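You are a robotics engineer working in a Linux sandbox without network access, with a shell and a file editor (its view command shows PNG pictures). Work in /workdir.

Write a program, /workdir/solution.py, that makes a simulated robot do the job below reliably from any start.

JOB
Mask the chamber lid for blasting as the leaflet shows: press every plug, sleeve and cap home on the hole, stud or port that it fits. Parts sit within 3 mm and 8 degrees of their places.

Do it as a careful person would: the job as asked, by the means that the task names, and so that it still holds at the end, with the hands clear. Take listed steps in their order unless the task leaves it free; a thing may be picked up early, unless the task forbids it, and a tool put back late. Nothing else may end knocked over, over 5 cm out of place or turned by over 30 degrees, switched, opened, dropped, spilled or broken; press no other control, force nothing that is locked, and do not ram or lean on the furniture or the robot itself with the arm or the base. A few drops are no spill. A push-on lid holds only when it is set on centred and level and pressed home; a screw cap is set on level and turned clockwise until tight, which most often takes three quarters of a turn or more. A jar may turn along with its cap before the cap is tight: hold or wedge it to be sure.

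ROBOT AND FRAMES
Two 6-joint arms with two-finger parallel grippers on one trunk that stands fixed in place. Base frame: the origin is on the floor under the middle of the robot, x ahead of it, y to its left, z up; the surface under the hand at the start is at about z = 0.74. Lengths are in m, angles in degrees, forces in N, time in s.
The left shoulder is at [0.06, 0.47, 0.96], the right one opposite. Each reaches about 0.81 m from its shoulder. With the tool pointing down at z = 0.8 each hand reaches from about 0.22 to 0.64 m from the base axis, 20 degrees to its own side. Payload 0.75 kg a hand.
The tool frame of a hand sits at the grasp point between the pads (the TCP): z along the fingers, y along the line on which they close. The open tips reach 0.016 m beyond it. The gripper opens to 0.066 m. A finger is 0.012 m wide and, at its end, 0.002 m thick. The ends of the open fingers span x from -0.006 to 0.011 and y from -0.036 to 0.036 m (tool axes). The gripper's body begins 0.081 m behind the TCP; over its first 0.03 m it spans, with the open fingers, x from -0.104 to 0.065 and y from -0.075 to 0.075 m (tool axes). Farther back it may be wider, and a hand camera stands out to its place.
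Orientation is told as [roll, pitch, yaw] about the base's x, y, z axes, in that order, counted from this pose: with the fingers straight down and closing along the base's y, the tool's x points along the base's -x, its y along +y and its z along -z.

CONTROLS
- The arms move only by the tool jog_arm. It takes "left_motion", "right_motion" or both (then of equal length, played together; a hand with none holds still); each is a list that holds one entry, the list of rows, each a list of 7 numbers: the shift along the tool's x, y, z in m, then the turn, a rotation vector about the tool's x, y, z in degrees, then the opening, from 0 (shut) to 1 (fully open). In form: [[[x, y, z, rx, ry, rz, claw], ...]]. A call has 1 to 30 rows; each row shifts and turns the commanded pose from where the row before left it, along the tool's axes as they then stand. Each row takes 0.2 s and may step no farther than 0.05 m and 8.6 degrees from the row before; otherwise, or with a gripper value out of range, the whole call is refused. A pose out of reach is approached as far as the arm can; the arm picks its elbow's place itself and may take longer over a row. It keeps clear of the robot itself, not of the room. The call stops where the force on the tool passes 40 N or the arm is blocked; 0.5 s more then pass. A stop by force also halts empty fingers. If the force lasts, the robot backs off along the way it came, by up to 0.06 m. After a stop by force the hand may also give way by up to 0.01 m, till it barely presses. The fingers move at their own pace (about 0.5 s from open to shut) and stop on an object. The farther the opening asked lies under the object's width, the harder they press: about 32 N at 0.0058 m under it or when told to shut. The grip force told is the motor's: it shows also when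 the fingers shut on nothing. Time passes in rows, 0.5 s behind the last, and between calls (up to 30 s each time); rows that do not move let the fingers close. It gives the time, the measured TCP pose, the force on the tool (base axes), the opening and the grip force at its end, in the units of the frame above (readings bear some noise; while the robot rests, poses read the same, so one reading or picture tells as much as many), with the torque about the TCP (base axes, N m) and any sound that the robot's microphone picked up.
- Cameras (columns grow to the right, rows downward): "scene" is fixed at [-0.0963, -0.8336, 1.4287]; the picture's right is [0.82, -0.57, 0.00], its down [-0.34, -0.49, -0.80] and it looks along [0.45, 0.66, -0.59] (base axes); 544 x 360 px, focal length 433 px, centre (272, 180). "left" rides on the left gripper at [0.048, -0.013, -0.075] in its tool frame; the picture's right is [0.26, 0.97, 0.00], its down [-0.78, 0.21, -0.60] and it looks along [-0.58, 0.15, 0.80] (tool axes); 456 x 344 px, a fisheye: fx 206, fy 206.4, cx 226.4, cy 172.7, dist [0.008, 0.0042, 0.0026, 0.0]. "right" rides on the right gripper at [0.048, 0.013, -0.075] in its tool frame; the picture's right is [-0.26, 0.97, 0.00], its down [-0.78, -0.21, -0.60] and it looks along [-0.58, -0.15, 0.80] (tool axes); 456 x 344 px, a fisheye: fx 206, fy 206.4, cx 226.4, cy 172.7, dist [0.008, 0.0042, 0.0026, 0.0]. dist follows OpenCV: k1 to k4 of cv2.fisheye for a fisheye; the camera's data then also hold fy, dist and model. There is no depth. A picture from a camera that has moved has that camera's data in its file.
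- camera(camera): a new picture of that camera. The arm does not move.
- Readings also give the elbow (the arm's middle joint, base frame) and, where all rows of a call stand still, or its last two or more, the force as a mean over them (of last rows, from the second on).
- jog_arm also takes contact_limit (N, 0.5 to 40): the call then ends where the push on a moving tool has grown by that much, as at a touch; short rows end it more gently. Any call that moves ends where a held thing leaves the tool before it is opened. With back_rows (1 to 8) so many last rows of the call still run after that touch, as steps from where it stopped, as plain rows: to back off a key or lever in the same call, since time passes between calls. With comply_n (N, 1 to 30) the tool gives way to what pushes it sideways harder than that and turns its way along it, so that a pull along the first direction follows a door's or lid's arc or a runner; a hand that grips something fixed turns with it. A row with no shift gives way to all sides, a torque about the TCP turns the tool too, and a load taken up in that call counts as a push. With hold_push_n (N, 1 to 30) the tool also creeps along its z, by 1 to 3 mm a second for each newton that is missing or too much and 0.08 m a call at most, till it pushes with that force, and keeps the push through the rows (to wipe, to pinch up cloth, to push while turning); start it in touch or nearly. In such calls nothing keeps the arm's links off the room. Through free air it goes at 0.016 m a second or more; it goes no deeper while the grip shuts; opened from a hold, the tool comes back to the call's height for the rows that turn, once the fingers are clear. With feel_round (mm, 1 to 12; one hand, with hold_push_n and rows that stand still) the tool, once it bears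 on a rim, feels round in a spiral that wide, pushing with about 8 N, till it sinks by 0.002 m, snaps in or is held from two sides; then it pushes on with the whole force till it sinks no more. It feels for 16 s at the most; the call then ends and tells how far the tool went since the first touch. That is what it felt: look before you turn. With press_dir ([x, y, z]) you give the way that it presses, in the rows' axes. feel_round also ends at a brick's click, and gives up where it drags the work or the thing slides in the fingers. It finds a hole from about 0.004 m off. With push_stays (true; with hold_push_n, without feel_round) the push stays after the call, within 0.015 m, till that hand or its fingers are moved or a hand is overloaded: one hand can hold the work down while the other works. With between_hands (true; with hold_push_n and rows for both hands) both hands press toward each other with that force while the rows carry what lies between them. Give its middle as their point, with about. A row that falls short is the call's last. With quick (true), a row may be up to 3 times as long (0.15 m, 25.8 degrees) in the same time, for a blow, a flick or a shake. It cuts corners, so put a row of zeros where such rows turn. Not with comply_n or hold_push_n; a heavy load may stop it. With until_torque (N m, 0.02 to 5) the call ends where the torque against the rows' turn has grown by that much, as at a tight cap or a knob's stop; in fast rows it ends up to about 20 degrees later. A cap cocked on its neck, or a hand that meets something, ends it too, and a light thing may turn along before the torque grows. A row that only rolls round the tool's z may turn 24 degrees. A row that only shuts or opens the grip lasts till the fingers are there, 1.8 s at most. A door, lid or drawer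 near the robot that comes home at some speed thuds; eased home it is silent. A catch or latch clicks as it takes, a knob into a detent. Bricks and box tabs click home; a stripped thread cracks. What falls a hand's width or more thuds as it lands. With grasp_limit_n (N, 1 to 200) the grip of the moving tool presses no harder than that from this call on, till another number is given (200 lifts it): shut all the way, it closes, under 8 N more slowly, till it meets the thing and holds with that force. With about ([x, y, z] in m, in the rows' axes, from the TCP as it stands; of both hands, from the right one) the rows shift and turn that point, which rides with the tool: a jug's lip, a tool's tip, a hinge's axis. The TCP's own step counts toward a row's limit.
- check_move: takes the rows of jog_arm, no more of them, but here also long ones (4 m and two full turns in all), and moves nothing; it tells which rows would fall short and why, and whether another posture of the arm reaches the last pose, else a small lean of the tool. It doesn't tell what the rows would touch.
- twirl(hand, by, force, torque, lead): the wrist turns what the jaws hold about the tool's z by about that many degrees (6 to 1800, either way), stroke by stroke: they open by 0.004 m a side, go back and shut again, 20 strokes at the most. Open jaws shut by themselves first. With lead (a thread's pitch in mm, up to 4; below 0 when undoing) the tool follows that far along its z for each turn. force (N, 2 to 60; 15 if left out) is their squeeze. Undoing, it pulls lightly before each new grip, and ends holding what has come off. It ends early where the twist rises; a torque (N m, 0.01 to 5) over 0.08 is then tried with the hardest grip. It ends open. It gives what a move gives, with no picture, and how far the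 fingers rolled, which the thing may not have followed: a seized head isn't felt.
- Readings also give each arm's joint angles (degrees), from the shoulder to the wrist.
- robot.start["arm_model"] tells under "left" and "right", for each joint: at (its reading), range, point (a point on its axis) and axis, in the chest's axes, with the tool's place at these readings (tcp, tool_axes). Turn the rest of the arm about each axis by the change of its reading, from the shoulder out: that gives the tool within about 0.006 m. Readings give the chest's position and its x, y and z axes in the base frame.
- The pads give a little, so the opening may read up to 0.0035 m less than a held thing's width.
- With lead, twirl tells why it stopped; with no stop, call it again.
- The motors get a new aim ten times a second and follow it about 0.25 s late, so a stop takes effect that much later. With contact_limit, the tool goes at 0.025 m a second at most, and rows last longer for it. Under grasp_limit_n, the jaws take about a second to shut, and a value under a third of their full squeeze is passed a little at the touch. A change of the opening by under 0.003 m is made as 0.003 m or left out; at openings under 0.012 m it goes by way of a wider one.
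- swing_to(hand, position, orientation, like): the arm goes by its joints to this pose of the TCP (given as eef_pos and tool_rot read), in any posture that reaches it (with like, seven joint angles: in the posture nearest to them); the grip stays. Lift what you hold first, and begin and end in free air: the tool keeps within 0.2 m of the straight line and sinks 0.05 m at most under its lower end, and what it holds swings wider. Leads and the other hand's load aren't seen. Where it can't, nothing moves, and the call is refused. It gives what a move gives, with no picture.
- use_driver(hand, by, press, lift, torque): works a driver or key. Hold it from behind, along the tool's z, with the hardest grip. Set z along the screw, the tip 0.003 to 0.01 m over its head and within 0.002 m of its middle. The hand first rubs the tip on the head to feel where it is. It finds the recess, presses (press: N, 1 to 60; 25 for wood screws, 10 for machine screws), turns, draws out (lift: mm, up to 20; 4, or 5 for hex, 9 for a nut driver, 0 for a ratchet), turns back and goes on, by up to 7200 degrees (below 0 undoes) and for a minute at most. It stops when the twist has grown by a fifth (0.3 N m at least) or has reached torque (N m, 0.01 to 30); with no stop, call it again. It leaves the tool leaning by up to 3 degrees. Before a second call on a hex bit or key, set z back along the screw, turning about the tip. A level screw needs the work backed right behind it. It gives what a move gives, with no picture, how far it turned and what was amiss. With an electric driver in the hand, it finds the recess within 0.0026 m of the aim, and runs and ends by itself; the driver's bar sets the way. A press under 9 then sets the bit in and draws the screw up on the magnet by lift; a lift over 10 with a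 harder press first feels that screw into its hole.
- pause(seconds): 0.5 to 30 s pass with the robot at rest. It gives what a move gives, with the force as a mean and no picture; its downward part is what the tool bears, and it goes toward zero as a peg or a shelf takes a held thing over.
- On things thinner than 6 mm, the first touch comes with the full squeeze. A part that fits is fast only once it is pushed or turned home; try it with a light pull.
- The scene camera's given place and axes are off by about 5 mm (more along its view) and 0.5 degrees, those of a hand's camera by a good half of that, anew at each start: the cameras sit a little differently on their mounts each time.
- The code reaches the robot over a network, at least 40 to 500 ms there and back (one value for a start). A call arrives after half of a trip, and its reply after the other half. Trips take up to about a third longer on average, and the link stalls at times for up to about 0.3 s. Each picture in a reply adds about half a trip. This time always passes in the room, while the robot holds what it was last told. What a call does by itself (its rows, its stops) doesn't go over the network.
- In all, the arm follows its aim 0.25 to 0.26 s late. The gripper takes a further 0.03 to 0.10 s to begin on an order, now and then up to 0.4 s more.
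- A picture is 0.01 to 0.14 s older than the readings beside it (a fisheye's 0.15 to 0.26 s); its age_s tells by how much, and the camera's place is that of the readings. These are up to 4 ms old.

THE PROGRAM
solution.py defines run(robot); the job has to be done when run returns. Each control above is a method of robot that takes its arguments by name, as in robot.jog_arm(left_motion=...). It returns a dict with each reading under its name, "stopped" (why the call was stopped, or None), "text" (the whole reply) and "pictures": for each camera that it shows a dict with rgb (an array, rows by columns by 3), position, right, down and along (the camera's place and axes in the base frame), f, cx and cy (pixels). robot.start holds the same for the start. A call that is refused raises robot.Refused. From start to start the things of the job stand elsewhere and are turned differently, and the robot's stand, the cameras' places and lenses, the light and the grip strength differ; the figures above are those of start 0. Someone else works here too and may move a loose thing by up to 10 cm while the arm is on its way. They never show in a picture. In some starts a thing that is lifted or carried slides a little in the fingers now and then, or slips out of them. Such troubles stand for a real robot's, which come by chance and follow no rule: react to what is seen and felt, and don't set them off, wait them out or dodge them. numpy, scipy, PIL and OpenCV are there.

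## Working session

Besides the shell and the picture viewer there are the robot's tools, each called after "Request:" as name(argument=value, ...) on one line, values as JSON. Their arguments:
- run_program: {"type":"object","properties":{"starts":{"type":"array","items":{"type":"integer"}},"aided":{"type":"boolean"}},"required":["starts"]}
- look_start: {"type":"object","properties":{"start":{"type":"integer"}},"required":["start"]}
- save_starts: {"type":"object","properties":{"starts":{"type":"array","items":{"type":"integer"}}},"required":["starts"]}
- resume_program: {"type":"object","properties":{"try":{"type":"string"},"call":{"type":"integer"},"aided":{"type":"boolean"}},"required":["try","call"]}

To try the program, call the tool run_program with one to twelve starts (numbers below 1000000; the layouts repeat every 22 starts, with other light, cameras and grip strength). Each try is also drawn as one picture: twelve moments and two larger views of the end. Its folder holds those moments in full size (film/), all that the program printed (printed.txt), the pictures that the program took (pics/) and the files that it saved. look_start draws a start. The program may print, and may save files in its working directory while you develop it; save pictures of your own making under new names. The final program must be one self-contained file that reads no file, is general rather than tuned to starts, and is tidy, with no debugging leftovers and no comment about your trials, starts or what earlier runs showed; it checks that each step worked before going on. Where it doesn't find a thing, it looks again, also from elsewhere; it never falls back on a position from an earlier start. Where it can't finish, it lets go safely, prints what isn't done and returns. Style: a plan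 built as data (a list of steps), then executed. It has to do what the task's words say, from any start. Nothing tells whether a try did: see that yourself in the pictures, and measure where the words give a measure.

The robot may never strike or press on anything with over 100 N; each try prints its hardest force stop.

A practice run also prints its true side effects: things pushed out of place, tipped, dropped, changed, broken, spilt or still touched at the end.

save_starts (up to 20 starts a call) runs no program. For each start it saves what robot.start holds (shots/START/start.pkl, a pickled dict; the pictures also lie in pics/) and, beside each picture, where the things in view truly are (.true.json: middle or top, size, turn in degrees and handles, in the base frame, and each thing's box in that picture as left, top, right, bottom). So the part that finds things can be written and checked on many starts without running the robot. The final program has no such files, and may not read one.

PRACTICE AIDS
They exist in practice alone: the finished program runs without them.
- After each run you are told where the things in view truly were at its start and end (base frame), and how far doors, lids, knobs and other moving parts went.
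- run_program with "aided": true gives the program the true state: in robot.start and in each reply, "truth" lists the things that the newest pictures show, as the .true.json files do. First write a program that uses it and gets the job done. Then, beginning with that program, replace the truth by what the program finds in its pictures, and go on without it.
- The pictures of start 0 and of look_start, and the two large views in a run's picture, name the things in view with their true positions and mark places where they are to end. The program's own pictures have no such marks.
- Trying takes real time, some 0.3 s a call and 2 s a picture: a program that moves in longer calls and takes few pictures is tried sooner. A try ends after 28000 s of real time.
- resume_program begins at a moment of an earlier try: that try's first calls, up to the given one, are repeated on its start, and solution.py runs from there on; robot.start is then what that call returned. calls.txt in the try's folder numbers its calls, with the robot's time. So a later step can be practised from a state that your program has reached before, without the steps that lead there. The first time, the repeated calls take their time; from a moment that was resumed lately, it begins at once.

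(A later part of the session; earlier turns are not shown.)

```bash
cd /workdir && cat src/80_job.py exjob.py
```

```text
# ---------------------------------------------------------------- the job

SKEWS = (0, -12, 12, -24, 24)
FAIR_ROUTE, POOR_ROUTE, FAIR_GRIP = 6.0, 14.0, 6.0
TRIES_PER_STEP = 16


class Job(Hands):
    """The steps of the plan."""

    troubled = False

    def station_of(self, part):
        if part.hole:
            return Station(part.kind, part.pose, part.hole)
        return Station(part.kind, part.pose, skews=SKEWS if part.kind.half[0] < part.kind.half[2] else (0,))

    def bench_stops(self, kind):
        """Stations on free mat where a part can be laid or stood for a new grip."""
        stops = []
        for place, (rank, rest) in itertools.product(self.world.free_spots(), enumerate(kind.rests)):
            if rank == 0 or rest == (0, 0):
                turns = (0,) if kind.round and rest == (0, 0) else range(0, 360, 30)
                stops += [Station(kind, kind.resting(rest, turn * DEG, place), cost=0.5 + rank) for turn in turns]
        return stops

    def best_route(self, seat):
        """The part that is easiest to bring to this seat, the hops for that, and their cost."""
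        world, kind = self.world, seat.kind
        taken = [part.hole for part in world.parts]
        goal = Station(kind, world.lid @ seat.home, seat)
        stops = [Station(kind, world.lid @ hole.home, hole) for hole in world.seats
                 if hole.takes(kind) and hole.kind is not kind and not hole.filled and hole not in taken]
        starts = {part: self.station_of(part) for part in world.loose(kind)}
        whims = min(max(self.setbacks - 1, 0), 4) * (self.chance.random((len(SIDES), len(grips_for(kind).costs))) - 0.3)
        for more_stops in (list, lambda: self.bench_stops(kind)):
            stops += more_stops()
            options = [(part, *find_route(self.arms, world.space(part), start, goal, stops, whims))
                       for part, start in starts.items()]
            part, route, cost = min(options, key=lambda option: min(option[2], 99) + option[0].failures
                                    - 3 * (option[0].hole is not None))
            if cost < FAIR_ROUTE:
                break
        return part, route, cost

    def fetch(self, part):
        """Moves a part that lies awkwardly to free mat, or first a neighbour that is in the way."""
        world = self.world
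        picture = self.view_from_above(part.middle)
        pictures = [picture] if picture and self.in_sight(part, picture) else []
        if pictures:
            self.refit(part, pictures)
        cost, side, tool, opening = rough_grip(self.arms, world.space(part), part)
        others = [other for other in world.parts if other is not part and np.linalg.norm(other.middle - part.middle) < 0.12]
        if cost > FAIR_GRIP and others:
            bare_cost, bare_side, bare_tool, bare_opening = rough_grip(self.arms, Space([BENCH, *world.fixtures()]), part)
            if bare_cost < FAIR_GRIP:
                q = joints_for(bare_side, bare_tool[None])
                part = min(others, key=lambda other: Space(piece_solids(other.kind, other.pose))
                           .arm_gap(bare_side, q, bare_opening, ROOMY)[0])
                pictures, (cost, side, tool, opening) = [], rough_grip(self.arms, world.space(part), part)
        if cost > FAIR_GRIP and part.middle[2] < BENCH_Z + 0.02 and (side is None or self.setbacks % 3 < 2):
            _, rake_side, tools = best_rake(self.arms, world.space(part), part, lambda: self.setbacks * self.chance.random())
            if rake_side:
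                return self.rake(part, rake_side, tools)
        if side is None:
            raise Trouble(f"a {part.kind.name} can't be got at")
        self.put_aside(self.take(part, side, tool, opening, pictures))

    def advance(self, seat):
        """Takes one part one hop nearer to being home on this seat."""
        world, kind = self.world, seat.kind
        for part in world.parts:
            if part.hole is seat:
                part.failures += 1
                return self.thumb(part) if part.kind is kind and part.failures % 3 else self.fetch(part)
        if not world.loose(kind):
            self.search(kind)
            return
        for part in world.loose(kind) if kind is SLEEVE else ():
            if part.usual and not part.hollow:
                self.check_ends(part)
            if not part.hollow:
                return self.fetch(part)
        part, route, cost = self.best_route(seat)
        part.failures += 1
        if cost > POOR_ROUTE or part.failures % 3 == 0:
            return self.fetch(part)
        hop = route[0]
        arm = self.take(part, hop.side, hop.pose @ hop.grip, hop.opening)
        centred = inverse(hop.grip)
        arm.load.held = shifted(centred, (apply(arm.load.held, kind.hold * EZ) - apply(centred, kind.hold * EZ)) * [1, 0, 1])
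        self.measure_load(arm)
        if hop.target.seat:
            self.insert(arm, hop.target)
        else:
            self.put_down(arm, self.placing(arm, hop.target) @ inverse(arm.load.held))
        part.failures = 0

    def recover(self):
        """After a trouble: lifts and empties the hands, and looks again wherever a part is in doubt."""
        world, places = self.world, []
        for arm in self.arms.values():
            if arm.load and arm.opening < EMPTY:
                arm.load = None
                places.append(np.r_[arm.pose[:2, 3], BENCH_Z])
            if arm.room(world.space(), arm.q[None])[0] < ROOMY:
                self.rise(arm)
            if arm.load:
                self.put_aside(arm)
        for place in places + [part.middle for part in world.parts if np.isinf(part.distance)][:1]:
            self.review(place)

    def persist(self, action):
        """Repeats an action till it tells that all is done, recovering from troubles on the way."""
        self.setbacks = 0
        for _ in range(TRIES_PER_STEP):
            try:
                if self.troubled:
                    self.recover()
                self.troubled = False
                if action():
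                    return
            except Trouble:
                self.troubled = True
                self.setbacks += 1

    def awkward(self):
        """A part that no hand gets a good grip on once those before it are on the lid, or None."""
        world = self.world
        for part in world.parts:
            seats = [replace(seat, filled=KINDS.index(seat.kind) <= KINDS.index(part.kind)) for seat in world.seats]
            space = Space([BENCH, *world.fixtures(), *lid_solids(world.lid, seats)])
            station, grips = self.station_of(part), grips_for(part.kind)
            cost = min((station.holds(arm, space, grips)[0] + grips.costs).min() for arm in self.arms.values())
            if cost > FAIR_GRIP and rough_grip(self.arms, space, part)[0] > FAIR_GRIP / 2:
                return part

    def gather(self):
        """Brings out the parts that lie awkwardly while the lid is still bare."""
        self.persist(lambda: self.setbacks > 5 or (part := self.awkward()) is None or self.fetch(part))

    def mask(self, name):
        seat = next(seat for seat in self.world.seats if seat.name == name)
        self.persist(lambda: seat.filled or self.advance(seat))

    def park(self):
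        """Empties the hands and draws them back from the work."""
        self.persist(lambda: all(arm.parked for arm in [self.use(side) for side in SIDES]))


PLAN = [("survey",), ("gather",), *(("mask", seat.name) for seat in lid_seats()), ("park",)]


def run(robot):
    job = Job(robot)
    for step, *details in PLAN:
        getattr(job, step)(*details)
    print("Not masked:", [seat.name for seat in job.world.seats if not seat.filled])

import pickle, time, traceback
SAID=[]; STATE={}
def say(*a): SAID.append(' '.join(str(x) for x in a))
def r1(x,s=MM): return np.round(np.asarray(x)/s,1).tolist()
class Late(BaseException): pass
LIMIT=2600
class Rec:
    def __init__(s,robot):
        s.robot=robot; s.start=robot.start; s.Refused=robot.Refused; s.log=[]; s.last=robot.start; s.arms={}; s.tag=''
    def __getattr__(s,name):
        def call(**k):
            if s.last['clock']>LIMIT: raise Late()
            try: r=getattr(s.robot,name)(**k)
            except s.Refused as e: say('   REFUSED',name,str(e)[:150]); raise
            if name=='camera':
                c=k['camera']; pic=dict(r['pictures'][c]); pic['rgb']=cv2.imencode('.png',pic['rgb'])[1]
                s.log.append(dict(kind='cam',h=c,tag=s.tag,pic=pic,r={a:b for a,b in s.last.items() if a not in('pictures','truth','text','arm_model')},q={h:a.q.copy() for h,a in s.arms.items()},x=next(iter(s.arms.values())).calibration.x.copy() if s.arms else None))
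            else:
                s.last=r; h=k.get('hand') or ('left' if 'left_motion' in k else 'right')
                s.log.append(dict(kind=name,h=h,tag=s.tag,k=k,aim=s.arms[h].aim.copy() if s.arms else None,r={a:b for a,b in r.items() if a not in('pictures','truth')}))
                if r['stopped']: say('   STOPPED',len(s.log),s.tag,r['stopped'])
                if 'out of reach' in r['text']: say('   REACH',len(s.log),s.tag,[l for l in r['text'].split('\n') if 'out of reach' in l][0][:140])
                for l in r['text'].split('\n'):
                    if 'heard' in l and l.strip()!='heard: snap': say('   HEARD',len(s.log),s.tag,l)
            return r
        return call
def wrap(owner,name,after=None,before=None,tag=True):
    f=owner[name] if isinstance(owner,dict) else getattr(owner,name)
    def g(*a,**k):
        rb=STATE['rb']; old=rb.tag
        if tag: rb.tag=name
        pre=before(*a,**k) if before else None
        try: r=f(*a,**k)
        finally: rb.tag=old
        if after: after(r,pre,*a,**k)
        return r
    owner.__setitem__(name,g) if isinstance(owner,dict) else setattr(owner,name,g)
def N(): return len(STATE['rb'].log)
def lidxy(p): return r1(apply(inverse(STATE['job'].world.lid),p)[:2])
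def snap(tag):
    w=STATE['job'].world; STATE.setdefault('worlds',[]).append(dict(n=N(),tag=tag,x=w.calibration.x.copy(),leaflet=w.leaflet,wall=w.wall,bars=list(w.bars),mat=w.mat,filled=[s.filled for s in w.seats],parts=[(p.kind.name,p.pose,p.distance) for p in w.parts],extra=[(p.hollow,p.hole and w.seats.index(p.hole)) for p in w.parts]))
def hopdesc(h):
    T=h.pose@h.grip; return '%s b%d l%d w%d>%s'%(h.side[0],round(np.arctan2(-h.grip[0,2],-h.grip[2,2])/DEG),np.arccos(-T[2,2])/DEG,h.opening/MM,'bench' if not h.target.seat else 'seat' if h.target.seat.kind is h.target.kind else 'hole')
def instrument():
    G=globals()
    def trouble(s,m): Exception.__init__(s,m); say('  !! TROUBLE',N(),STATE['rb'].tag,m)
    Trouble.__init__=trouble
    def init(r,pre,job,robot): STATE['job']=job; robot.arms=job.arms
    wrap(Lookout,'__init__',init)
    wrap(Job,'survey',lambda r,p,j:(snap('survey'),say('survey',N(),[sum(p.kind is k for p in j.world.parts) for k in KINDS],len(j.world.bars),len(j.world.wall),len(j.world.mat))))
    wrap(Job,'mask',lambda r,p,j,n:None,lambda j,n:say('==',n,N(),'t',STATE['rb'].last['clock']))
    wrap(Job,'best_route',lambda r,p,j,s:(snap('route'),say(' route',N(),lidxy(r[0].middle),'%.1f'%r[2],[hopdesc(h) for h in r[1]],'%.0fs'%(time.process_time()-p))),lambda j,s:time.process_time())
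    wrap(Job,'fetch',None,lambda j,p:(snap('fetch'),say(' fetch',N(),p.kind.colour,lidxy(p.middle))))
    wrap(G,'rough_grip',lambda r,p,*a:say('  rough %.1f'%r[0],r[1],r[2] is not None and 'lean %d slope %d open %d'%(np.arccos(-r[2][2,2])/DEG,np.arcsin(r[2][2,1])/DEG,r[3]/MM)))
    wrap(G,'fit_part',lambda r,p,*a,**k:STATE.setdefault('shares',[]).append(round(float(r[1]),2)),tag=False)
    wrap(Job,'refit',lambda r,p,j,part,pics:say('  refit',N(),max(STATE['shares'][-2:]),r1(part.middle-p),round(rotvec(r[:3,:3])[2]/DEG)),lambda j,part,pics:part.middle,tag=False)
    wrap(Job,'take',lambda r,p,*a:say('  took',N(),r1(r.opening)))
    def fh(r,p,pic,kind,tool,held):
        tip=kind.points[:,2].min()*EZ; STATE['rb'].log[-1]['held']=(kind.name,held,r[0]); say('  held',N(),'%.2f'%r[1],'tip',r1(apply(r[0],tip)-apply(held,tip)),'turn',r1(np.cross(held[:3,2],r[0][:3,2]),DEG))
    wrap(G,'fit_held',fh,tag=False)
    wrap(G,'bore_darkness',lambda r,p,*a:r is not None and say('  bore',N(),round(r,2)),tag=False)
    def st(arm):
        home=STATE['home']; k=arm.load.part.kind; tip=k.points[:,2].min()*EZ; E=inverse(home)@arm.pose@arm.load.held
        return '%s tilt %.0f F %s'%(r1(apply(E,tip)-tip),angle_between(E[:3,2],EZ)/DEG,np.round(np.array(arm.reply[arm.side+'_ft_force'])@home[:3,:3]).astype(int).tolist())
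    def lined(r,p,j,arm,station):
        STATE['home']=r; say('  lined',N(),st(arm),'lean %d'%(np.arccos(-arm.pose[2,2])/DEG),'lid',r1(r[:3,3]-station.pose[:3,3]))
    wrap(Job,'line_up',lined)
    wrap(Job,'enter',lambda r,p,j,arm,home:say('  enter',N(),r,st(arm)))
    wrap(Job,'press',lambda r,p,j,arm,*a:say('  press',N(),'SNAP' if r else 'NO SNAP',st(arm) if arm.load else 'top %s F %s'%(r1(apply(inverse(a[1])@arm.pose,a[0])),np.round(np.array(arm.reply[arm.side+'_ft_force'])@a[1][:3,:3]).astype(int).tolist())))
    wrap(Arm,'bear',lambda r,p,arm,pt,f,rad=0,*a:say('    bear',N(),round(np.linalg.norm(f)),rad/MM,st(arm) if arm.load else '%s %s'%(r1(apply(arm.pose,pt)-p),np.round(arm.reply[arm.side+'_ft_force']).astype(int).tolist())),lambda arm,pt,*a:apply(arm.pose,pt),tag=False)
    for n in('put_down','put_aside','review','search','check_ends','recover','gather','thumb','draw_out','rake'): wrap(Job,n,None,lambda *a,n=n,**k:say('  '+n,N()))
    wrap(Job,'awkward',lambda r,p,j:say('  awkward',r and (r.kind.colour,lidxy(r.middle))))
    wrap(G,'best_rake',lambda r,p,*a:say('  best_rake %.1f'%r[0],r[1],r[1] and r1((r[2][-1]-r[2][0])[:3,3])))
    wrap(Arm,'drag',lambda r,p,arm,*a:say('   drag',N(),p,'>',r1((arm.pose-a[0][-1])[:3,3]),arm.force),lambda arm,*a:(r1((arm.pose-a[0][0])[:3,3]),arm.force))
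    wrap(Job,'review',lambda r,p,j,pl:(snap('review'),say('   now',[len(j.world.loose(k)) for k in KINDS])))
    for n in('measure_load','let_go','insert'): wrap(Job,n)
    if 'more' in G: more()
real_run=run
def run(robot):
    rb=STATE['rb']=Rec(robot); np.set_printoptions(linewidth=200,suppress=True); instrument()
    try: real_run(rb)
    except Late: say('LATE')
    except BaseException: say(traceback.format_exc()); raise
    finally:
        if 'job' in STATE: say('END',N(),'t',rb.last['clock'],'cpu %.0f'%time.process_time(),'unfilled',[s.name for s in STATE['job'].world.seats if not s.filled]); snap('end')
        pickle.dump(rb.log,open('log.pkl','wb')); pickle.dump(STATE.get('worlds'),open('worlds.pkl','wb')); open('say.txt','w').write('\n'.join(SAID)+'\n')
```

```bash
cd /workdir && cat src/10_geometry.py src/20_picture.py src/25_parts.py
```

```text
"""Masks the chamber lid: plugs, sleeves and caps are found, turned upright and pressed home."""
import functools
import itertools
from dataclasses import dataclass, replace

import cv2
import numpy as np
from scipy.sparse.csgraph import dijkstra
from scipy.spatial.transform import Rotation

MM = 0.001
DEG = np.pi / 180
EX, EY, EZ = np.eye(3)


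# ---------------------------------------------------------------- rigid geometry

def unit(v):
    v = np.asarray(v, float)
    return v / (np.linalg.norm(v, axis=-1, keepdims=True) + 1e-12)


def rot(vector):
    """Rotation matrix of a rotation vector."""
    return cv2.Rodrigues(np.asarray(vector, float))[0]


def rotvec(matrix):
    return Rotation.from_matrix(matrix).as_rotvec()


def frame(rotation=None, position=None):
    T = np.eye(4)
    if rotation is not None:
        T[:3, :3] = rotation
    if position is not None:
        T[:3, 3] = position
    return T


def spun(axis, angles):
    """Frames turned about an axis, one for each angle."""
    cross = np.zeros((4, 4))
    cross[:3, :3] = np.cross(np.eye(3), axis)
    angles = np.asarray(angles, float)[..., None, None]
    return np.eye(4) + np.sin(angles) * cross + (1 - np.cos(angles)) * (cross @ cross)


def inverse(T):
    return np.linalg.inv(T)


def apply(T, points):
    return np.asarray(points, float) @ T[:3, :3].T + T[:3, 3]


def shifted(T, offset):
    moved = np.array(T)
    moved[..., :3, 3] += offset
    return moved


def twist(x):
    """Frame of six numbers: a rotation vector and a shift."""
    return frame(rot(x[:3]), x[3:6])


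def untwist(T):
    return np.r_[rotvec(T[:3, :3]), T[:3, 3]]


def angle_between(a, b):
    return float(np.arccos(np.clip(unit(a) @ unit(b), -1, 1)))


def turn_onto(a, b):
    """The least rotation that takes direction a to direction b."""
    return rot(unit(np.cross(a, b)) * angle_between(a, b))


def heading(angle):
    return np.array([np.cos(angle), np.sin(angle), 0.0])


def circle(radius, count, z=0.0):
    a = np.arange(count) * 2 * np.pi / count
    return np.stack([radius * np.cos(a), radius * np.sin(a), np.full(count, z)], 1)


# ---------------------------------------------------------------- arm kinematics
# Joints: waist, shoulder, elbow, forearm roll, wrist pitch, wrist roll, all in the right arm's sense.

SIDES = ("left", "right")
TOOL_DOWN = frame(np.diag([-1.0, 1.0, -1.0]))
SHOULDER = {"left": np.array([0.06, 0.47, 0.96]), "right": np.array([0.06, -0.47, 0.96])}
JOINT_SENSE = {"left": np.array([-1, 1, 1, -1, 1, -1]), "right": np.ones(6)}
JOINT_AXES = np.array([EZ, EY, EY, EZ, EY, EZ])
UPPER_ARM, FOREARM, HAND_LENGTH = np.array([0.05955, 0.0, 0.3]), 0.3, 0.1998
LINKS = [frame(None, link) for link in (0, UPPER_ARM, 0, FOREARM * EZ, 0, HAND_LENGTH * EZ)]


def chain(side, q):
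    """The frame at the end of each link, from the shoulder to the tool."""
    frames = [frame(None, SHOULDER[side])]
    for k, (axis, link) in enumerate(zip(JOINT_AXES, LINKS)):
        frames.append(frames[-1] @ spun(axis, q[..., k]) @ link)
    return frames


def forward(side, q):
    return chain(side, q)[-1]


def jacobian(side, q, point=(0, 0, 0)):
    """Rows: the shift of a point given in the tool's frame, then the tool's turn, for each joint's turn."""
    frames = np.array(chain(side, q))
    axes = np.einsum("kij,kj->ki", frames[:-1, :3, :3], JOINT_AXES)
    return np.vstack([np.cross(axes, apply(frames[-1], point) - frames[:-1, :3, 3]).T, axes.T])


def joints_for(side, T):
    """Elbow-up joint angles for tool frames; NaN where one is out of reach."""
    x, y, z = np.moveaxis(T[..., :3, 3] - HAND_LENGTH * T[..., :3, 2] - SHOULDER[side], -1, 0)
    upper, crank = np.linalg.norm(UPPER_ARM), np.arctan2(UPPER_ARM[0], UPPER_ARM[2])
    cosine = (x * x + y * y + z * z - upper ** 2 - FOREARM ** 2) / (2 * upper * FOREARM)
    bend = np.arccos(np.where(abs(cosine) < 1, cosine, np.nan))
    waist = np.arctan2(y, x)
    lift = np.arctan2(np.hypot(x, y), z) - np.arctan2(FOREARM * np.sin(bend), upper + FOREARM * cosine)
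    M = spun(EY, -lift - bend) @ spun(EZ, -waist) @ T
    return np.stack([waist, lift - crank, bend + crank, np.arctan2(M[..., 1, 2], M[..., 0, 2]),
                     np.arccos(np.clip(M[..., 2, 2], -1, 1)), np.arctan2(M[..., 2, 1], -M[..., 2, 0])], -1)


def gravity_torque(side, q):
    """Roughly what each joint carries of the arm's own weight (N m)."""
    frames = np.array(chain(side, q))
    axes, points = np.einsum("kij,kj->ki", frames[:-1, :3, :3], JOINT_AXES), frames[:, :3, 3]
    masses = ((0.4 * points[1] + 0.6 * points[2], 0.8, 2), ((points[2] + points[4]) / 2, 0.7, 3),
              (apply(frames[-1], -0.11 * EZ), 0.9, 6))
    torque = np.zeros(6)
    for centre, mass, carriers in masses:
        moments = np.cross(centre - points[:carriers], -9.8 * mass * EZ)
        torque[:carriers] += (axes[:carriers] * moments).sum(1)
    return torque


# ---------------------------------------------------------------- pictures

CAMERA_MOUNT = {
    "left": frame(Rotation.from_matrix([[0.2556, -0.7757, -0.5771], [0.9668, 0.2049, 0.1528],
                                        [0.0, -0.597, 0.8023]]).as_matrix(), [0.048, -0.0125, -0.075]),
    "right": frame(Rotation.from_matrix([[-0.2556, -0.7757, -0.5771], [0.9668, -0.2049, -0.1528],
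                                         [0.0, -0.597, 0.8023]]).as_matrix(), [0.048, 0.0125, -0.075]),
}
FISHEYE_RIM = 222
GAMMA = 2.2
BENCH_Z = 0.74


class Picture:
    """A picture with its lens. `pose` is the camera's frame as best known, `doubt` how far it may be turned."""

    def __init__(self, data, doubt=0.5 * DEG):
        self.doubt, self.taken = doubt, None
        self.rgb = np.ascontiguousarray(data["rgb"])
        axes = np.array([data["right"], data["down"], data["along"]]).T
        self.pose = frame(Rotation.from_matrix(axes).as_matrix(), data["position"])
        self.focal = np.array([data["f"], data.get("fy", data["f"])])
        self.centre = np.array([data["cx"], data["cy"]]) - 0.5
        self.dist = data["dist"] if data.get("model") == "fisheye" else None
        self.smooth = cv2.GaussianBlur(self.rgb.astype(np.float32), (0, 0), 0.6)
        self.sharp = self.rgb.astype(np.float32)
        self.scores = {}
        self.hidden = np.zeros(self.rgb.shape[:2], np.uint8)
        if self.dist is not None:
            rows, columns = np.indices(self.hidden.shape)
            self.hidden[np.hypot(columns - self.centre[0], rows - self.centre[1]) > FISHEYE_RIM] = 1

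    def _stretch(self, angle):
        k, square = self.dist, angle * angle
        return 1 + square * (k[0] + square * (k[1] + square * (k[2] + square * k[3])))

    def pixel(self, points):
        """Pixels of points in the camera's frame."""
        if self.dist is None:
            return points[..., :2] / np.maximum(points[..., 2:], 1e-6) * self.focal + self.centre
        radius = np.hypot(points[..., 0], points[..., 1]) + 1e-12
        angle = np.arctan2(radius, points[..., 2])
        return points[..., :2] * (angle * self._stretch(angle) / radius)[..., None] * self.focal + self.centre

    def project(self, points):
        """Pixels of points in the base frame."""
        return self.pixel(apply(inverse(self.pose), points))

    def ray(self, pixels):
        """Directions, in the base frame, in which these pixels look."""
        flat = (np.asarray(pixels, float) - self.centre) / self.focal
        radius = np.linalg.norm(flat, axis=-1, keepdims=True) + 1e-12
        angle = np.arctan(radius)
        if self.dist is not None:
            for _ in range(8):
                angle = radius / self._stretch(angle)
        return np.concatenate([flat * np.sin(angle) / radius, np.cos(angle)], -1) @ self.pose[:3, :3].T

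    def on_level(self, pixels, z):
        """Where these pixels' rays meet the height z."""
        rays = self.ray(pixels)
        return self.pose[:3, 3] + rays * (z - self.pose[2, 3]) / np.minimum(rays[..., 2:], -1e-3)

    def shows(self, pixels):
        """Whether these pixels lie in the picture and clear of the hand."""
        height, width = self.hidden.shape
        u, v = np.moveaxis(np.round(np.clip(pixels, -1, 9999)).astype(int), -1, 0)
        inside = (u >= 3) & (u < width - 3) & (v >= 3) & (v < height - 3)
        return inside & (self.hidden[np.clip(v, 0, height - 1), np.clip(u, 0, width - 1)] == 0)

    def hide(self, bodies):
        """Marks what lies behind these convex bodies as hidden."""
        for points in bodies:
            hull = cv2.convexHull(np.round(self.project(points)).astype(np.int32))
            cv2.fillConvexPoly(self.hidden, hull, 1)
            cv2.polylines(self.hidden, [hull], True, 1, 2)

    def screen(self, space, middle, radius):
        """Marks as hidden what the solids of a space hide of a ball."""
        distance, eye = self.range_to(middle), self.pose[:3, 3]
        pixels = np.argwhere(self.hidden == 0)[:, ::-1]
        pixels = pixels[abs(pixels - self.project(middle)).max(1) < 1.5 * self.focal[0] * radius / distance]
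        u, v = pixels[space.blocks(eye, eye + (distance - radius / 2) * self.ray(pixels))].T
        self.hidden[v, u] = 1

    def range_to(self, points):
        return np.linalg.norm(points - self.pose[:3, 3], axis=-1)

    def sample(self, image, pixels):
        pixels = pixels.astype(np.float32)
        return cv2.remap(image, pixels[..., 0], pixels[..., 1], cv2.INTER_LINEAR)

    def score(self, colour):
        if colour not in self.scores:
            self.scores[colour] = colour_score(self.smooth, colour).astype(np.float32)
        return self.scores[colour]

    def paleness(self):
        """Near 1 on white and grey, near -1 on the blue mat; and where that can be told."""
        rgb = self.smooth
        top, bottom = rgb.max(2), rgb.min(2)
        blue = np.clip(((rgb[..., 2] - rgb[..., 0]) / (rgb[..., 2] + 10) - 0.12) / 0.15, 0, 1)
        lit = (1 - np.clip((85 - top) / 25, 0, 1) * (1 - blue)) * (top > 35)
        grey = np.clip((bottom / (top + 1) - 0.55) / 0.15, 0, 1)
        return ((1 - blue) * grey - blue).astype(np.float32), lit.astype(np.float32)


def mosaic(pictures, grid):
    """The paleness at these points, from the pictures that show them best; 0 where none does."""
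    total, weights = 0, 0.15 / 0.04 ** 2
    for picture in pictures:
        pixels = picture.project(grid)
        pale, lit = (picture.sample(image, pixels) for image in picture.paleness)
        weight = lit * picture.shows(pixels) / (0.002 + picture.range_to(grid) * picture.doubt) ** 2
        total, weights = total + weight * pale, weights + weight
    return (total / weights).astype(np.float32)


def spot(pictures, marks, middle, half, turns, cell=0.004):
    """Searches part of the bench for a pale thing; gives its frame on the bench and a score of up to 2.

    `marks` are rows (x, y, height, weight) in the thing's frame: pale where the weight is positive, else mat.
    """
    reach = int(np.hypot(*marks[:, :2].T).max() / cell) + 2
    axes = [m + cell * np.arange(-int(h / cell) - reach, int(h / cell) + reach + 1) for m, h in zip(middle, half)]
    grid = np.stack([*np.meshgrid(*axes, indexing="ij"), np.full((len(axes[0]), len(axes[1])), BENCH_Z)], -1)
    views = {height: mosaic(pictures, grid + height * EZ) for height in np.unique(marks[:, 2])}
    found = []
    for turn in turns:
        cells = np.round(apply(spun(EZ, turn), marks[:, :3])[:, :2] / cell).astype(int) + reach
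        score = 0
        for height, view in views.items():
            kernel, level = np.zeros((2 * reach + 1, 2 * reach + 1), np.float32), marks[:, 2] == height
            np.add.at(kernel, tuple(cells[level].T), marks[level, 3])
            score = score + cv2.matchTemplate(view, kernel, cv2.TM_CCORR)
        at = np.array(np.unravel_index(score.argmax(), score.shape))
        found.append((frame(rot(turn * EZ), grid[tuple(at + reach)]), float(score.max())))
    return max(found, key=lambda item: item[1])


def plate_marks(half, height, border):
    """Marks for a pale plate of this half size with mat all round it."""
    axes = [np.arange(-h - border, h + border, 0.002) + 0.001 for h in half]
    flat = np.stack(np.meshgrid(*axes), -1).reshape(-1, 2)
    gap = (abs(flat) - half).max(1)
    plate, round_it = gap < 0, gap > 0.003
    return np.c_[flat, np.full(len(flat), height), plate / plate.sum() - round_it / round_it.sum()]


def find_edges(picture, image, pixels, normals, reach, least):
    """Looks along each normal for the steepest fall of `image`; gives the offsets and which are sound."""
    steps = np.arange(-reach - 1.5, reach + 1.51, 0.5)
    line = (pixels[:, None] + steps[None, :, None] * normals[:, None]).astype(np.float32)
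    profile = cv2.remap(image, line[..., 0], line[..., 1], cv2.INTER_CUBIC)
    fall, steps = profile[:, :-4] - profile[:, 4:], steps[2:-2]
    best = 1 + (fall * np.exp(-0.5 * (steps / reach) ** 2))[:, 1:-1].argmax(1)
    before, peak, after = (fall[np.arange(len(best)), best + k] for k in (-1, 0, 1))
    offsets = steps[best] + 0.5 * np.clip(0.5 * (before - after) / np.minimum(before - 2 * peak + after, -1e-6), -1, 1)
    sound = (peak > least) & (peak >= before) & (peak >= after)
    return offsets, sound & picture.shows(pixels + offsets[:, None] * normals)


def edge_slopes(picture, T, points, normals):
    """How far each point's pixel moves along its normal for a small twist of the frame T (in the camera's)."""
    base = picture.pixel(apply(T, points))
    return np.stack([((picture.pixel(apply(T @ twist(1e-5 * e), points)) - base) * normals).sum(1) / 1e-5
                     for e in np.eye(6)], 1)


# ---------------------------------------------------------------- the parts
# A part's frame: z up as it sits on the lid, origin where the mouth of its seat then lies.

def turned(*rings):
    """Corner points of a convex body of revolution, given as (height, radius) in mm."""
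    return np.vstack([circle(radius * MM, 40, z * MM) for z, radius in rings])


def boxed(*layers):
    """Corner points of a convex stack of rectangles, given as (height, half x, half y) in mm."""
    return np.array([[sx * x, sy * y, z] for z, x, y in layers for sx in (1, -1) for sy in (1, -1)]) * MM


def plug(tip, stem, flange, head):
    return [turned((-11, tip), (-6, stem), (0, stem)), turned((0, flange), (2.8, flange)),
            turned((2.8, head), (18.2, head), (18.9, head - 0.7))]


def cup(radius, height):
    return [turned((0, radius), (height - 0.7, radius), (height, radius - 0.7))]


@dataclass(eq=False)
class Kind:
    """A kind of part. The pads take its last piece at the height `hold`.

    `rests` are the turns (degrees about x and y) in which it can lie. It meets its seat `entry` above home
    and finds its way in from `play` to the side.
    """
    name: str
    colour: str
    pieces: list
    hold: float
    rests: tuple
    entry: float
    play: float
    round: bool = True

    def __post_init__(self):
        self.points = np.vstack(self.pieces)
        self.middle = (self.points.min(0) + self.points.max(0)) / 2
        self.half = self.points.max(0) - self.middle
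        self.tip, self.top = (self.middle + sense * self.half[2] * EZ for sense in (-1, 1))

    @property
    def proud(self):
        """The same kind without the stem that a hole hides."""
        return replace(self, pieces=self.pieces[-2:])

    def resting(self, rest, yaw, place):
        """The part's frame as it lies in this way with its middle over a place on a level top."""
        T = spun(EZ, yaw) @ spun(EX, rest[0] * DEG) @ spun(EY, rest[1] * DEG)
        return shifted(T, place - np.r_[apply(T, self.middle)[:2], apply(T, self.points)[:, 2].min()])


SMALL_PLUG = Kind("small plug", "green", plug(1.75, 3.0, 7.5, 6.0), 11 * MM, ((0, 95.5), (0, 180)), 11 * MM, 1.8 * MM)
LARGE_PLUG = Kind("large plug", "blue", plug(3.75, 5.05, 9.5, 8.0), 11 * MM, ((0, 95.5), (0, 180)), 11 * MM, 2.0 * MM)
SLEEVE = Kind("sleeve", "white", cup(7.1, 26.1), 17 * MM, ((0, 90), (0, 0)), 22 * MM, 2.2 * MM)
SLOT_PLUG = Kind("slot plug", "orange", [boxed((-9.2, 4.9, 16.9), (-7, 5.6, 18), (0, 5.6, 18)),
                                         boxed((0, 9.6, 21.8), (2.8, 9.6, 21.8)),
                                         boxed((2.8, 5.2, 12.9), (16.7, 5.2, 12.9))],
                 10.5 * MM, ((0, 106), (0, 59), (0, 0), (0, 180), (65, 0), (123, 0)), 9 * MM, 1.5 * MM, round=False)
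WIDE_CAP = Kind("wide cap", "red", cup(23.5, 14), 7 * MM, ((0, 0), (0, 90)), 7.5 * MM, 2.0 * MM)
NARROW_CAP = Kind("narrow cap", "yellow", cup(18.5, 14), 7 * MM, ((0, 0), (0, 90)), 7.5 * MM, 2.0 * MM)
KINDS = (SMALL_PLUG, LARGE_PLUG, SLEEVE, SLOT_PLUG, WIDE_CAP, NARROW_CAP)


def hull_edges(flat):
    """Indices of a convex hull's corners in their order, and the outward normals of the edges from them."""
    order = cv2.convexHull(flat.astype(np.float32), returnPoints=False).ravel()
    along = np.roll(flat[order], -1, 0) - flat[order]
    return order, unit(along[:, ::-1] * [1, -1])


def outline(pieces, T, spacing=1.0 * MM):
    """Points of the silhouette of convex pieces whose frame in the camera's is T, and the way out at each."""
    aimed = frame(turn_onto(T[:3, 3], EZ)) @ T

    def flatten(points):
        seen = apply(aimed, points)
        return seen[:, :2] / seen[:, 2:] * aimed[2, 3]

    hulls = [(piece, flat, *hull_edges(flat)) for piece, flat in ((p, flatten(p)) for p in pieces)]
    points, ways = [], []
    for piece, flat, order, normals in hulls:
        loop = np.r_[order, order[0]]
        length = np.r_[0, np.cumsum(np.linalg.norm(np.diff(flat[loop], axis=0), axis=1))]
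        at = np.arange(spacing / 2, length[-1], spacing)
        own = np.stack([np.interp(at, length, piece[loop, k]) for k in range(3)], 1)
        edge, before, after = (np.searchsorted(length, (at + d) % length[-1]) - 1 for d in (0, -spacing, spacing))
        keep = (normals[before] * normals[after]).sum(1) > 0.5
        probe = flatten(own) + 0.5 * spacing * normals[edge]
        for other, other_flat, other_order, other_normals in hulls:
            if other is not piece:
                depth = ((probe[:, None] - other_flat[other_order]) * other_normals).sum(2).max(1)
                keep &= depth > 0.3 * spacing
        points.append(own[keep])
        ways.append(np.c_[normals[edge], np.zeros(len(at))][keep] @ aimed[:3, :3])
    return np.vstack(points), np.vstack(ways)


HUES = {"red": (-1, 0.13), "orange": (0.13, 0.6), "yellow": (0.6, 2)}


def hue_of(rgb):
    """From 0 for red to 1 for yellow."""
    return (rgb[..., 1] - rgb[..., 2]) / np.maximum(rgb[..., 0] - rgb[..., 2], 10)


def colour_score(rgb, colour):
    """From 0 to 1: how much these pixels have the colour of that kind of part."""
    r, g, b = np.moveaxis(rgb, -1, 0)
    top = rgb.max(-1) + 12

    def ramp(value, low, high):
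        return np.clip((value - low) / (high - low), 0, 1)

    if colour == "green":
        return ramp((g - np.maximum(r, b)) / top, 0.04, 0.3)
    if colour == "blue":
        depth = (b - g) / top
        mat = np.median(np.r_[depth[((b - r) / top > 0.25) & (depth < 0.32)], [0.2] * 500])
        return ramp(depth, mat + 0.08, mat + 0.25)
    if colour == "white":
        return ramp(rgb.min(-1) / top, 0.55, 0.75) * ramp(top, 70, 110)
    hue, (low, high) = hue_of(rgb), HUES[colour]
    glare = 0.5 * ramp(r, 225, 245)
    return ramp((r - b) / top, 0.1, 0.4) * ramp(hue, low - 0.1, low) * ramp(high + glare - hue, -0.2, -0.1)


def part_edges(picture, colour, pixels, normals, reach):
    """Offsets along the normals at which the part gives way to something else, and which are sound."""
    steps = np.arange(-reach - 2.5, reach + 2.51, 0.5)
    line = pixels[:, None] + steps[:, None] * normals[:, None]
    rgb = picture.sample(picture.smooth, line)
    own = np.maximum(picture.sample(picture.score(colour), line), 0.45 * np.clip((39 - rgb.max(2)) / 25, 0, 1))
    contrast = np.linalg.norm(rgb[:, 3:-6] - rgb[:, 6:-3], axis=2)
    strength = np.sqrt(contrast) * np.maximum(own[:, :-9] + own[:, 1:-8] - own[:, 8:-1] - own[:, 9:], 0) / 2
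    steps = steps[4:-5] + 0.25
    best = (strength * np.exp(-0.25 * (steps / reach) ** 2)).argmax(1)
    offsets, sound = steps[best], strength[np.arange(len(best)), best] > 1.4
    steps = np.arange(-1.5, 1.51, 0.25)
    for _ in range(2):
        line = pixels[:, None] + (offsets[:, None] + steps)[..., None] * normals[:, None]
        profile = picture.sample(picture.sharp, line) ** GAMMA
        inner, outer = profile[:, :2].mean(1), profile[:, -2:].mean(1)
        share = ((profile - outer[:, None]) * (inner - outer)[:, None]).sum(2)
        share /= ((inner - outer) ** 2).sum(1)[:, None] + 1e-9
        crossing = steps[0] + 0.25 * (np.clip(2 * share - 0.5, 0, 1).sum(1) - 0.5)
        offsets = offsets + crossing
    return offsets, sound & (abs(crossing) < 0.4) & picture.shows(pixels + offsets[:, None] * normals)


def spread_about(T, pivot, turns, shifts):
    """Covariance of a twist of T, given spreads (degrees, mm) about and along the axes of another frame."""
    D = inverse(T) @ pivot
    R, lever = D[:3, :3], np.cross(np.eye(3), D[:3, 3])
    A = np.block([[R, np.zeros((3, 3))], [lever @ R, R]]) * np.r_[np.array(turns) * DEG, np.array(shifts) * MM]
    return A @ A.T


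def fit_part(pictures, kind, guess, spread, reaches=(6, 4, 3, 2, 2)):
    """Fits a part's outline in pictures, starting from `guess`, whose covariance is `spread`.

    Gives the part's frame and the share of its visible outline that agrees.
    """
    prior, pose = np.linalg.inv(spread), guess
    for reach in reaches:
        slopes, misses, visible = [], [], 0
        for picture in pictures:
            T = inverse(picture.pose) @ pose
            points, ways = outline(kind.pieces, T)
            pixels = picture.pixel(apply(T, points))
            normals = unit(picture.pixel(apply(T, points + 1e-4 * ways)) - pixels)
            offsets, sound = part_edges(picture, kind.colour, pixels, normals, reach)
            clear = picture.shows(pixels)
            slopes.append(edge_slopes(picture, T, points, normals)[sound & clear])
            misses.append(offsets[sound & clear])
            visible += clear.sum()
        J, offsets = np.vstack(slopes), np.concatenate(misses)
        drift, step = untwist(inverse(guess) @ pose), np.zeros(6)
        for scale in (reach, reach / 2, reach / 4):
            weights = 1 / (1 + ((offsets - J @ step) / scale) ** 2) ** 2 / max(0.5, reach / 4) ** 2
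            step = np.linalg.solve(J.T @ (J * weights[:, None]) + prior, J.T @ (weights * offsets) - prior @ drift)
        pose = pose @ twist(step)
    return pose, (abs(offsets - J @ step) < 0.7).sum() / max(visible, 25 * len(pictures))


def bore_darkness(picture, end):
    """How much darker than the lip below it the middle of a sleeve's end is: near 0 if that end is closed.

    `end` lies in that face with z into the sleeve. Gives None where the picture does not show the face well.
    """
    eye = apply(inverse(end), picture.pose[:3, 3])
    up, across = np.mgrid[10:-15:-0.5, -2:2.1:0.5] * MM
    pixels = picture.project(apply(end @ spun(EZ, np.arctan2(eye[1], eye[0])), np.stack([up, across, 0 * up], -1)))
    if unit(eye)[2] > -0.25 or not picture.shows(pixels).all():
        return None
    red, _, blue = cv2.GaussianBlur(picture.sample(picture.sharp, pixels), (0, 0), 2).mean(1).T
    behind = min(red[-4:].sum() / (blue[-4:].sum() + 1), 0.6)
    white = np.maximum(red - behind * blue, 0)[:-8] / (1 - behind)
    return float(((white - np.minimum.accumulate(white)) / (white + 15)).max())
```

```bash
cd /workdir && cat src/30_lid.py src/38_space.py
```

```text
# ---------------------------------------------------------------- the lid
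# The lid's frame: origin in the middle of its top, x away from the robot, y along its length, z up.

LID_HEIGHT = 0.036
LID_HALF, LID_CORNER = np.array([0.07, 0.12]), 0.015
PORT_SLANT = 28 * DEG
EDGE_NOISE, EDGE_BLOOM = 0.5, 0.35


@dataclass(eq=False)
class Seat:
    """A hole, stud or port. `mouth` (z outward) is given in the lid's frame; a part is home `sink` below it.

    `rings` are the circles that show on it: their radius, and 1 where the bright side is inside.
    """
    name: str
    kind: Kind
    mouth: np.ndarray
    rings: tuple = ()
    sink: float = 0.0
    filled: bool = False

    def __post_init__(self):
        self.home = self.mouth @ frame(None, -self.sink * EZ)

    def takes(self, kind):
        """Whether a part of this kind can stand here."""
        return kind is self.kind or (kind, self.kind) == (SMALL_PLUG, LARGE_PLUG)


def lid_seats():
    hands = (("left", 1), ("right", -1))
    seats = [Seat(f"{row} {hand} corner hole", SMALL_PLUG, frame(None, [x, s * 0.104, 0]), ((3.55 * MM, -1),))
             for row, x in (("rear", 0.054), ("front", -0.054)) for hand, s in hands]
    seats += [Seat(f"{hand} front hole", LARGE_PLUG, frame(None, [-0.048, s * 0.052, 0]), ((5.9 * MM, -1),))
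              for hand, s in (("middle", 0), *hands)]
    seats += [Seat(f"{hand} stud", SLEEVE, frame(None, [-0.008, s * 0.056, 0.022]), sink=0.022) for hand, s in hands]
    seats += [Seat("slot", SLOT_PLUG, frame(None, [-0.008, 0, 0.012]))]
    seats += [Seat(f"{hand} upright port", WIDE_CAP, frame(None, [0.038, s * 0.036, 0.0305]),
                   ((12 * MM, -1), (20 * MM, 1)), WIDE_CAP.entry) for hand, s in hands]
    seats += [Seat(f"{hand} slanted port", NARROW_CAP, frame(rot(-s * PORT_SLANT * EX), [0.006, s * 0.111, 0.0356]),
                   ((8 * MM, -1), (15 * MM, 1)), NARROW_CAP.entry) for hand, s in hands]
    return seats


def lid_edges(seats):
    """Points on the lid's visible edges, with the way from bright to dark and the face's normal."""
    points, outward = [], []
    inner = LID_HALF - LID_CORNER
    for s in (1, -1):
        points += [[s * LID_HALF[0], y, 0] for y in np.linspace(-inner[1], inner[1], 36)]
        points += [[x, s * LID_HALF[1], 0] for x in np.linspace(-inner[0], inner[0], 20)]
        outward += [s * EX] * 36 + [s * EY] * 20
    for way in circle(1, 24):
        if abs(way[:2]).min() > 0.1:
            points.append(np.r_[np.sign(way[:2]) * inner, 0] + LID_CORNER * way)
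            outward.append(way)
    faces = [EZ] * len(points)
    for seat in seats:
        for radius, sense in () if seat.filled else seat.rings:
            ways = circle(1, 10 if radius < 0.007 else 16) @ seat.mouth[:3, :3].T
            points += list(seat.mouth[:3, 3] + radius * ways)
            outward += list(sense * ways)
            faces += [seat.mouth[:3, 2]] * len(ways)
    return np.array(points), np.array(outward), np.array(faces)


def fit_lid(picture, edges, guess, spread, reaches):
    """Fits the lid's edges in a picture, starting from `guess`, the lid's frame in the camera's.

    `spread` is the guess's covariance. Gives the frame, the information that the picture holds on it,
    and the share of the visible edge points that agree.
    """
    points, outward, faces = edges
    white = picture.smooth.min(2)
    prior = np.zeros((7, 7))
    prior[:6, :6], prior[6, 6] = np.linalg.inv(spread), 1 / 0.15 ** 2
    T, bloom = guess, EDGE_BLOOM
    for reach in reaches:
        pixels = picture.pixel(apply(T, points))
        along = picture.pixel(apply(T, points + 1e-4 * np.cross(faces, outward))) - pixels
        normals = unit(along[:, ::-1] * [-1, 1])
        facing = (unit(inverse(T)[:3, 3] - points) * faces).sum(1) > 0.12
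        visible = facing & picture.shows(pixels)
        if reach > 6:
            visible &= (abs(points[:, :2]) > LID_HALF - LID_CORNER / 2).any(1) & (points[:, 2] == 0)
        offsets, sound = find_edges(picture, white, pixels, normals, reach, 18)
        use = sound & visible
        J = np.c_[edge_slopes(picture, T, points[use], normals[use]), np.ones(use.sum())]
        drift, step = np.r_[untwist(inverse(guess) @ T), bloom - EDGE_BLOOM], np.zeros(7)
        for scale in (reach, reach / 2, reach / 4, reach / 5, reach / 5):
            miss = offsets[use] - bloom - J @ step
            weights = 1 / (1 + (miss / max(scale, 0.4)) ** 2) ** 2 / max(EDGE_NOISE, reach / 3) ** 2
            information = J.T @ (J * weights[:, None])
            step = np.linalg.solve(information + prior, J.T @ (weights * (offsets[use] - bloom)) - prior @ drift)
        T, bloom = T @ twist(step), bloom + step[6]
    information[6, 6] += prior[6, 6]
    information = information[:6, :6] - np.outer(information[:6, 6], information[6, :6]) / information[6, 6]
    return T, information, (abs(miss) < 0.8).sum() / max(visible.sum(), 60)


class Calibration:
    """The lid's place, and each arm's joint offsets and camera mount, fitted to the views of the lid."""

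    ARM_SPREAD = np.r_[np.array([2.5, 1.5, 1.5, 5, 2, 2]) * DEG, [0.3 * DEG] * 3, [2.5 * MM] * 3]
    FLOOR = np.diag(np.r_[[0.08 * DEG] * 3, [0.25 * MM] * 3] ** 2)
    SLOT = {"left": 4, "right": 16}

    def __init__(self, lid):
        self.start = np.r_[rotvec(lid[:3, :3])[2], lid[:3, 3], np.zeros(24)]
        self.prior = np.diag(np.r_[5 * DEG, 0.02, 0.02, 0.004, self.ARM_SPREAD, self.ARM_SPREAD] ** -2.0)
        self.x = self.start.copy()
        self.covariance = np.linalg.inv(self.prior)
        self.views = []

    def lid(self, x=None):
        x = self.x if x is None else x
        return frame(rot(x[0] * EZ), x[1:4])

    def offsets(self, side, x=None):
        return (self.x if x is None else x)[self.SLOT[side]:][:6]

    def mount(self, side, x=None):
        return CAMERA_MOUNT[side] @ twist((self.x if x is None else x)[self.SLOT[side] + 6:])

    def tool(self, side, q, x=None):
        """The tool's true frame at these joint readings."""
        return forward(side, q + self.offsets(side, x))

    def camera(self, side, q, x=None):
        return self.tool(side, q, x) @ self.mount(side, x)

    def _lid_in_camera(self, side, q, x):
        return inverse(self.camera(side, q, x)) @ self.lid(x)

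    def _linearised(self, side, q):
        T = self._lid_in_camera(side, q, self.x)
        back, J = inverse(T), np.zeros((6, len(self.x)))
        for k in (*range(4), *range(self.SLOT[side], self.SLOT[side] + 12)):
            D = back @ self._lid_in_camera(side, q, self.x + 1e-6 * np.eye(len(self.x))[k])
            J[:, k] = np.array([D[2, 1], D[0, 2], D[1, 0], *D[:3, 3]]) / 1e-6
        return T, J

    def pin(self):
        """Keeps the lid where it is now thought to be, so that all else can be mapped against it."""
        self.start[:4] = self.x[:4]
        self.prior[:4, :4] *= 1e4

    def expect(self, side, q):
        """The lid's frame in the camera's at these joint readings, and its covariance."""
        T, J = self._linearised(side, q)
        return T, J @ self.covariance @ J.T + self.FLOOR

    def add(self, side, q, T, information):
        weight = np.linalg.inv(np.linalg.inv(information + np.eye(6)) + self.FLOOR)
        self.views.append((side, q, T, weight))
        for _ in range(2):
            H, g = self.prior.copy(), self.prior @ (self.start - self.x)
            for side, q, T, weight in self.views:
                expected, J = self._linearised(side, q)
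                miss = untwist(inverse(expected) @ T)
                weight = weight / (1 + (miss @ weight @ miss / 40) * (len(self.views) > 4))
                H += J.T @ weight @ J
                g += J.T @ weight @ miss
            self.covariance = np.linalg.inv(H)
            self.x = self.x + self.covariance @ g


# ---------------------------------------------------------------- room for the hand

PAD_MIDDLE, FINGER_TIP = 3.7 * MM, 15.7 * MM
FINGER = np.array([[15.7, -1.3, 8.7, 0, 2], [0, -6.3, 12, 1.2, 9], [-20, -14, 18.5, 2.7, 18],
                   [-48, -27, 28, 5, 27], [-72, -23, 23, 6, 31]]) * MM
HAND_BLOCKS = np.array([[[-74, -26, 14, -75, -40], [-100, -40, 25, -75, -40]],
                        [[-74, -26, 14, 40, 75], [-100, -40, 25, 40, 75]],
                        [[-74, -27, 27, -40, 40], [-100, -40, 27, -40, 40]],
                        [[-70, 38, 56, -24, 24], [-85, 27, 64, -24, 24]],
                        [[-102, -106, -96, -24, 24], [-120, -112, -55, -24, 24]],
                        [[-120, -112, -40, -24, 24], [-136, -85, -40, -24, 24]],
                        [[-100, -40, 22, -26, 26], [-160, -40, 22, -26, 26]],
                        [[-160, -28, 28, -28, 28], [-230, -28, 28, -28, 28]]]) * MM
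FOREARM_BLOCKS = np.array([[[z, -28, 28, -28, 28], [z - 70, -28, 28, -28, 28]] for z in (0, -70, -140)]) * MM


def skin(block):
    """Points on the surface of a block that is given by its two ends, each as (z, x from, x to, y from, y to)."""
    steps = np.linspace(0, 1, 5)
    grid = np.array([p for p in itertools.product(steps, repeat=3) if 0 in p or 1 in p])
    z, x0, x1, y0, y1 = (block[0] + grid[:, 2:] * (block[1] - block[0])).T
    return np.stack([x0 + grid[:, 0] * (x1 - x0), y0 + grid[:, 1] * (y1 - y0), z], 1)


def finger_skins(opening):
    return np.array([(skin(FINGER[k:k + 2]) + opening / 2 * EY) * [1, sense, 1]
                     for k in range(len(FINGER) - 1) for sense in (1, -1)])


BODY_SKINS, FOREARM_SKINS = (np.array([skin(block) for block in blocks]) for blocks in (HAND_BLOCKS, FOREARM_BLOCKS))
HAND_MARGINS = np.r_[np.repeat([0.5, 1.5, 2.5, 3], 2), [4] * len(HAND_BLOCKS)] * MM


def box_distance(points, half, corner):
    """Signed distance to boxes whose upright edges are rounded by `corner`."""
    over = abs(points) - half
    x, y, z = over[..., 0] + corner, over[..., 1] + corner, over[..., 2]
    flat = np.hypot(np.maximum(x, 0), np.maximum(y, 0)) + np.minimum(np.maximum(x, y), 0) - corner
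    return np.hypot(np.maximum(flat, 0), np.maximum(z, 0)) + np.minimum(np.maximum(flat, z), 0)


def post(T, half_x, half_y, low, high, corner=0.0):
    """A solid along the z axis of T: its frame, half size and corner radius."""
    return T @ frame(None, (low + high) / 2 * EZ), np.array([half_x, half_y, (high - low) / 2]), corner


def pillar(T, radius, low, high):
    return post(T, radius, radius, low, high, radius)


def piece_solids(kind, T):
    return [post(T, *piece.max(0)[:2], piece[:, 2].min(), piece[:, 2].max(), piece[:, 0].max() * kind.round)
            for piece in kind.pieces]


def lid_solids(lid, seats):
    solids = [post(lid, *LID_HALF, -LID_HEIGHT, 0, LID_CORNER), post(lid, 0.062, 0.138, -LID_HEIGHT, -0.026)]
    for seat in seats:
        mouth = lid @ seat.mouth
        if seat.kind is SLEEVE:
            solids.append(pillar(mouth, 0.004, -seat.sink, 0))
        elif seat.kind is SLOT_PLUG:
            solids.append(post(mouth, 0.01, 0.022, -0.012, 0))
        elif seat.sink:
            solids.append(pillar(mouth, seat.rings[-1][0], -0.045, 0))
        if seat.filled:
            solids += piece_solids(seat.kind, lid @ seat.home)
    return solids


class Space:
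    """Solids that the arm keeps clear of."""

    def __init__(self, solids):
        poses, self.half, self.corner = (np.array(column) for column in zip(*solids))
        self.back = inverse(poses)

    def distance(self, points):
        """From each point to the nearest solid."""
        local = np.einsum("sij,...j->...si", self.back[:, :3, :3], points) + self.back[:, :3, 3]
        return box_distance(local, self.half, self.corner).min(-1)

    def blocks(self, eyes, points, margin=0.0):
        """Whether the solids, taken as boxes grown by the margin, cut the lines from the eyes to the points."""
        start, end = (np.einsum("sij,...j->...si", self.back[:, :3, :3], p) + self.back[:, :3, 3] for p in (eyes, points))
        first, second = ((sense * (self.half + margin) - start) / (end - start + 1e-12) for sense in (1, -1))
        enter, leave = np.minimum(first, second).max(-1), np.maximum(first, second).min(-1)
        return ((enter < leave) & (enter < 1) & (leave > 0)).any(-1)

    def gap(self, frames, skins, margins, enough):
        """For each frame, the least room beyond their margins that the skins have, up to `enough`."""
        least = np.full(len(frames), enough)
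        if not len(frames):
            return least
        middles = skins.mean(1)
        reach = np.linalg.norm(skins - middles[:, None], axis=2).max(1) + margins + enough
        centres = middles @ frames[:, :3, :3].swapaxes(1, 2) + frames[:, None, :3, 3]
        low, high = centres.min((0, 1)), centres.max((0, 1))
        near = box_distance(self.back[:, :3] @ np.r_[(low + high) / 2, 1], self.half, self.corner)
        for s in np.flatnonzero(near < np.linalg.norm(high - low) / 2 + reach.max()):
            f, k = np.nonzero(box_distance(apply(self.back[s], centres), self.half[s], self.corner[s]) < reach)
            local = self.back[s] @ frames[f]
            points = skins[k] @ local[:, :3, :3].swapaxes(1, 2) + local[:, None, :3, 3]
            np.minimum.at(least, f, box_distance(points, self.half[s], self.corner[s]).min(1) - margins[k])
        return least

    def arm_gap(self, side, q, opening, enough, load=None):
        """The room round the forearm, the hand and its load (a skin) at each of these true joint angles."""
        frames = chain(side, q)
        skins, margins = np.vstack([finger_skins(opening), BODY_SKINS]), HAND_MARGINS
        if load is not None:
            skins, margins = np.vstack([skins, load[None]]), np.r_[margins, 0]
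        return np.minimum(self.gap(frames[-1], skins, margins, enough),
                          self.gap(frames[4], FOREARM_SKINS, np.full(len(FOREARM_SKINS), 6 * MM), enough))


LEAFLET_HALF, LEAFLET_LEAN = 0.21, 26 * DEG
BAR_HEIGHT = 0.014
BARS_HALF = (np.array([0.015, 0.091]), np.array([0.017, 0.0755]))
BENCH = post(np.eye(4), 2, 2, 0, BENCH_Z)


def leaflet_marks():
    """Marks along the foot and the lower sides of the leaning card, whose frame lies in the middle of its foot."""
    along = np.linspace(-LEAFLET_HALF + 0.01, LEAFLET_HALF - 0.01, 40)
    rows = [(x, y, height, weight / 160) for y in along
            for x, height, weight in ((-0.006, 0, -1), (-0.014, 0, -1), (0.006, 0.012, 1), (0.015, 0.03, 1))]
    rows += [(height * np.tan(LEAFLET_LEAN), sense * (LEAFLET_HALF + out), height, -np.sign(out) / 32)
             for height in (0.012, 0.03, 0.06, 0.1) for sense in (1, -1) for out in (-0.014, -0.006, 0.006, 0.014)]
    return np.array(rows)


def leaflet_solid(foot):
    """The card and the room behind it."""
    return post(foot @ spun(EY, LEAFLET_LEAN) @ frame(None, 0.09 * EX), 0.095, LEAFLET_HALF + 0.008, 0, 0.305)
```

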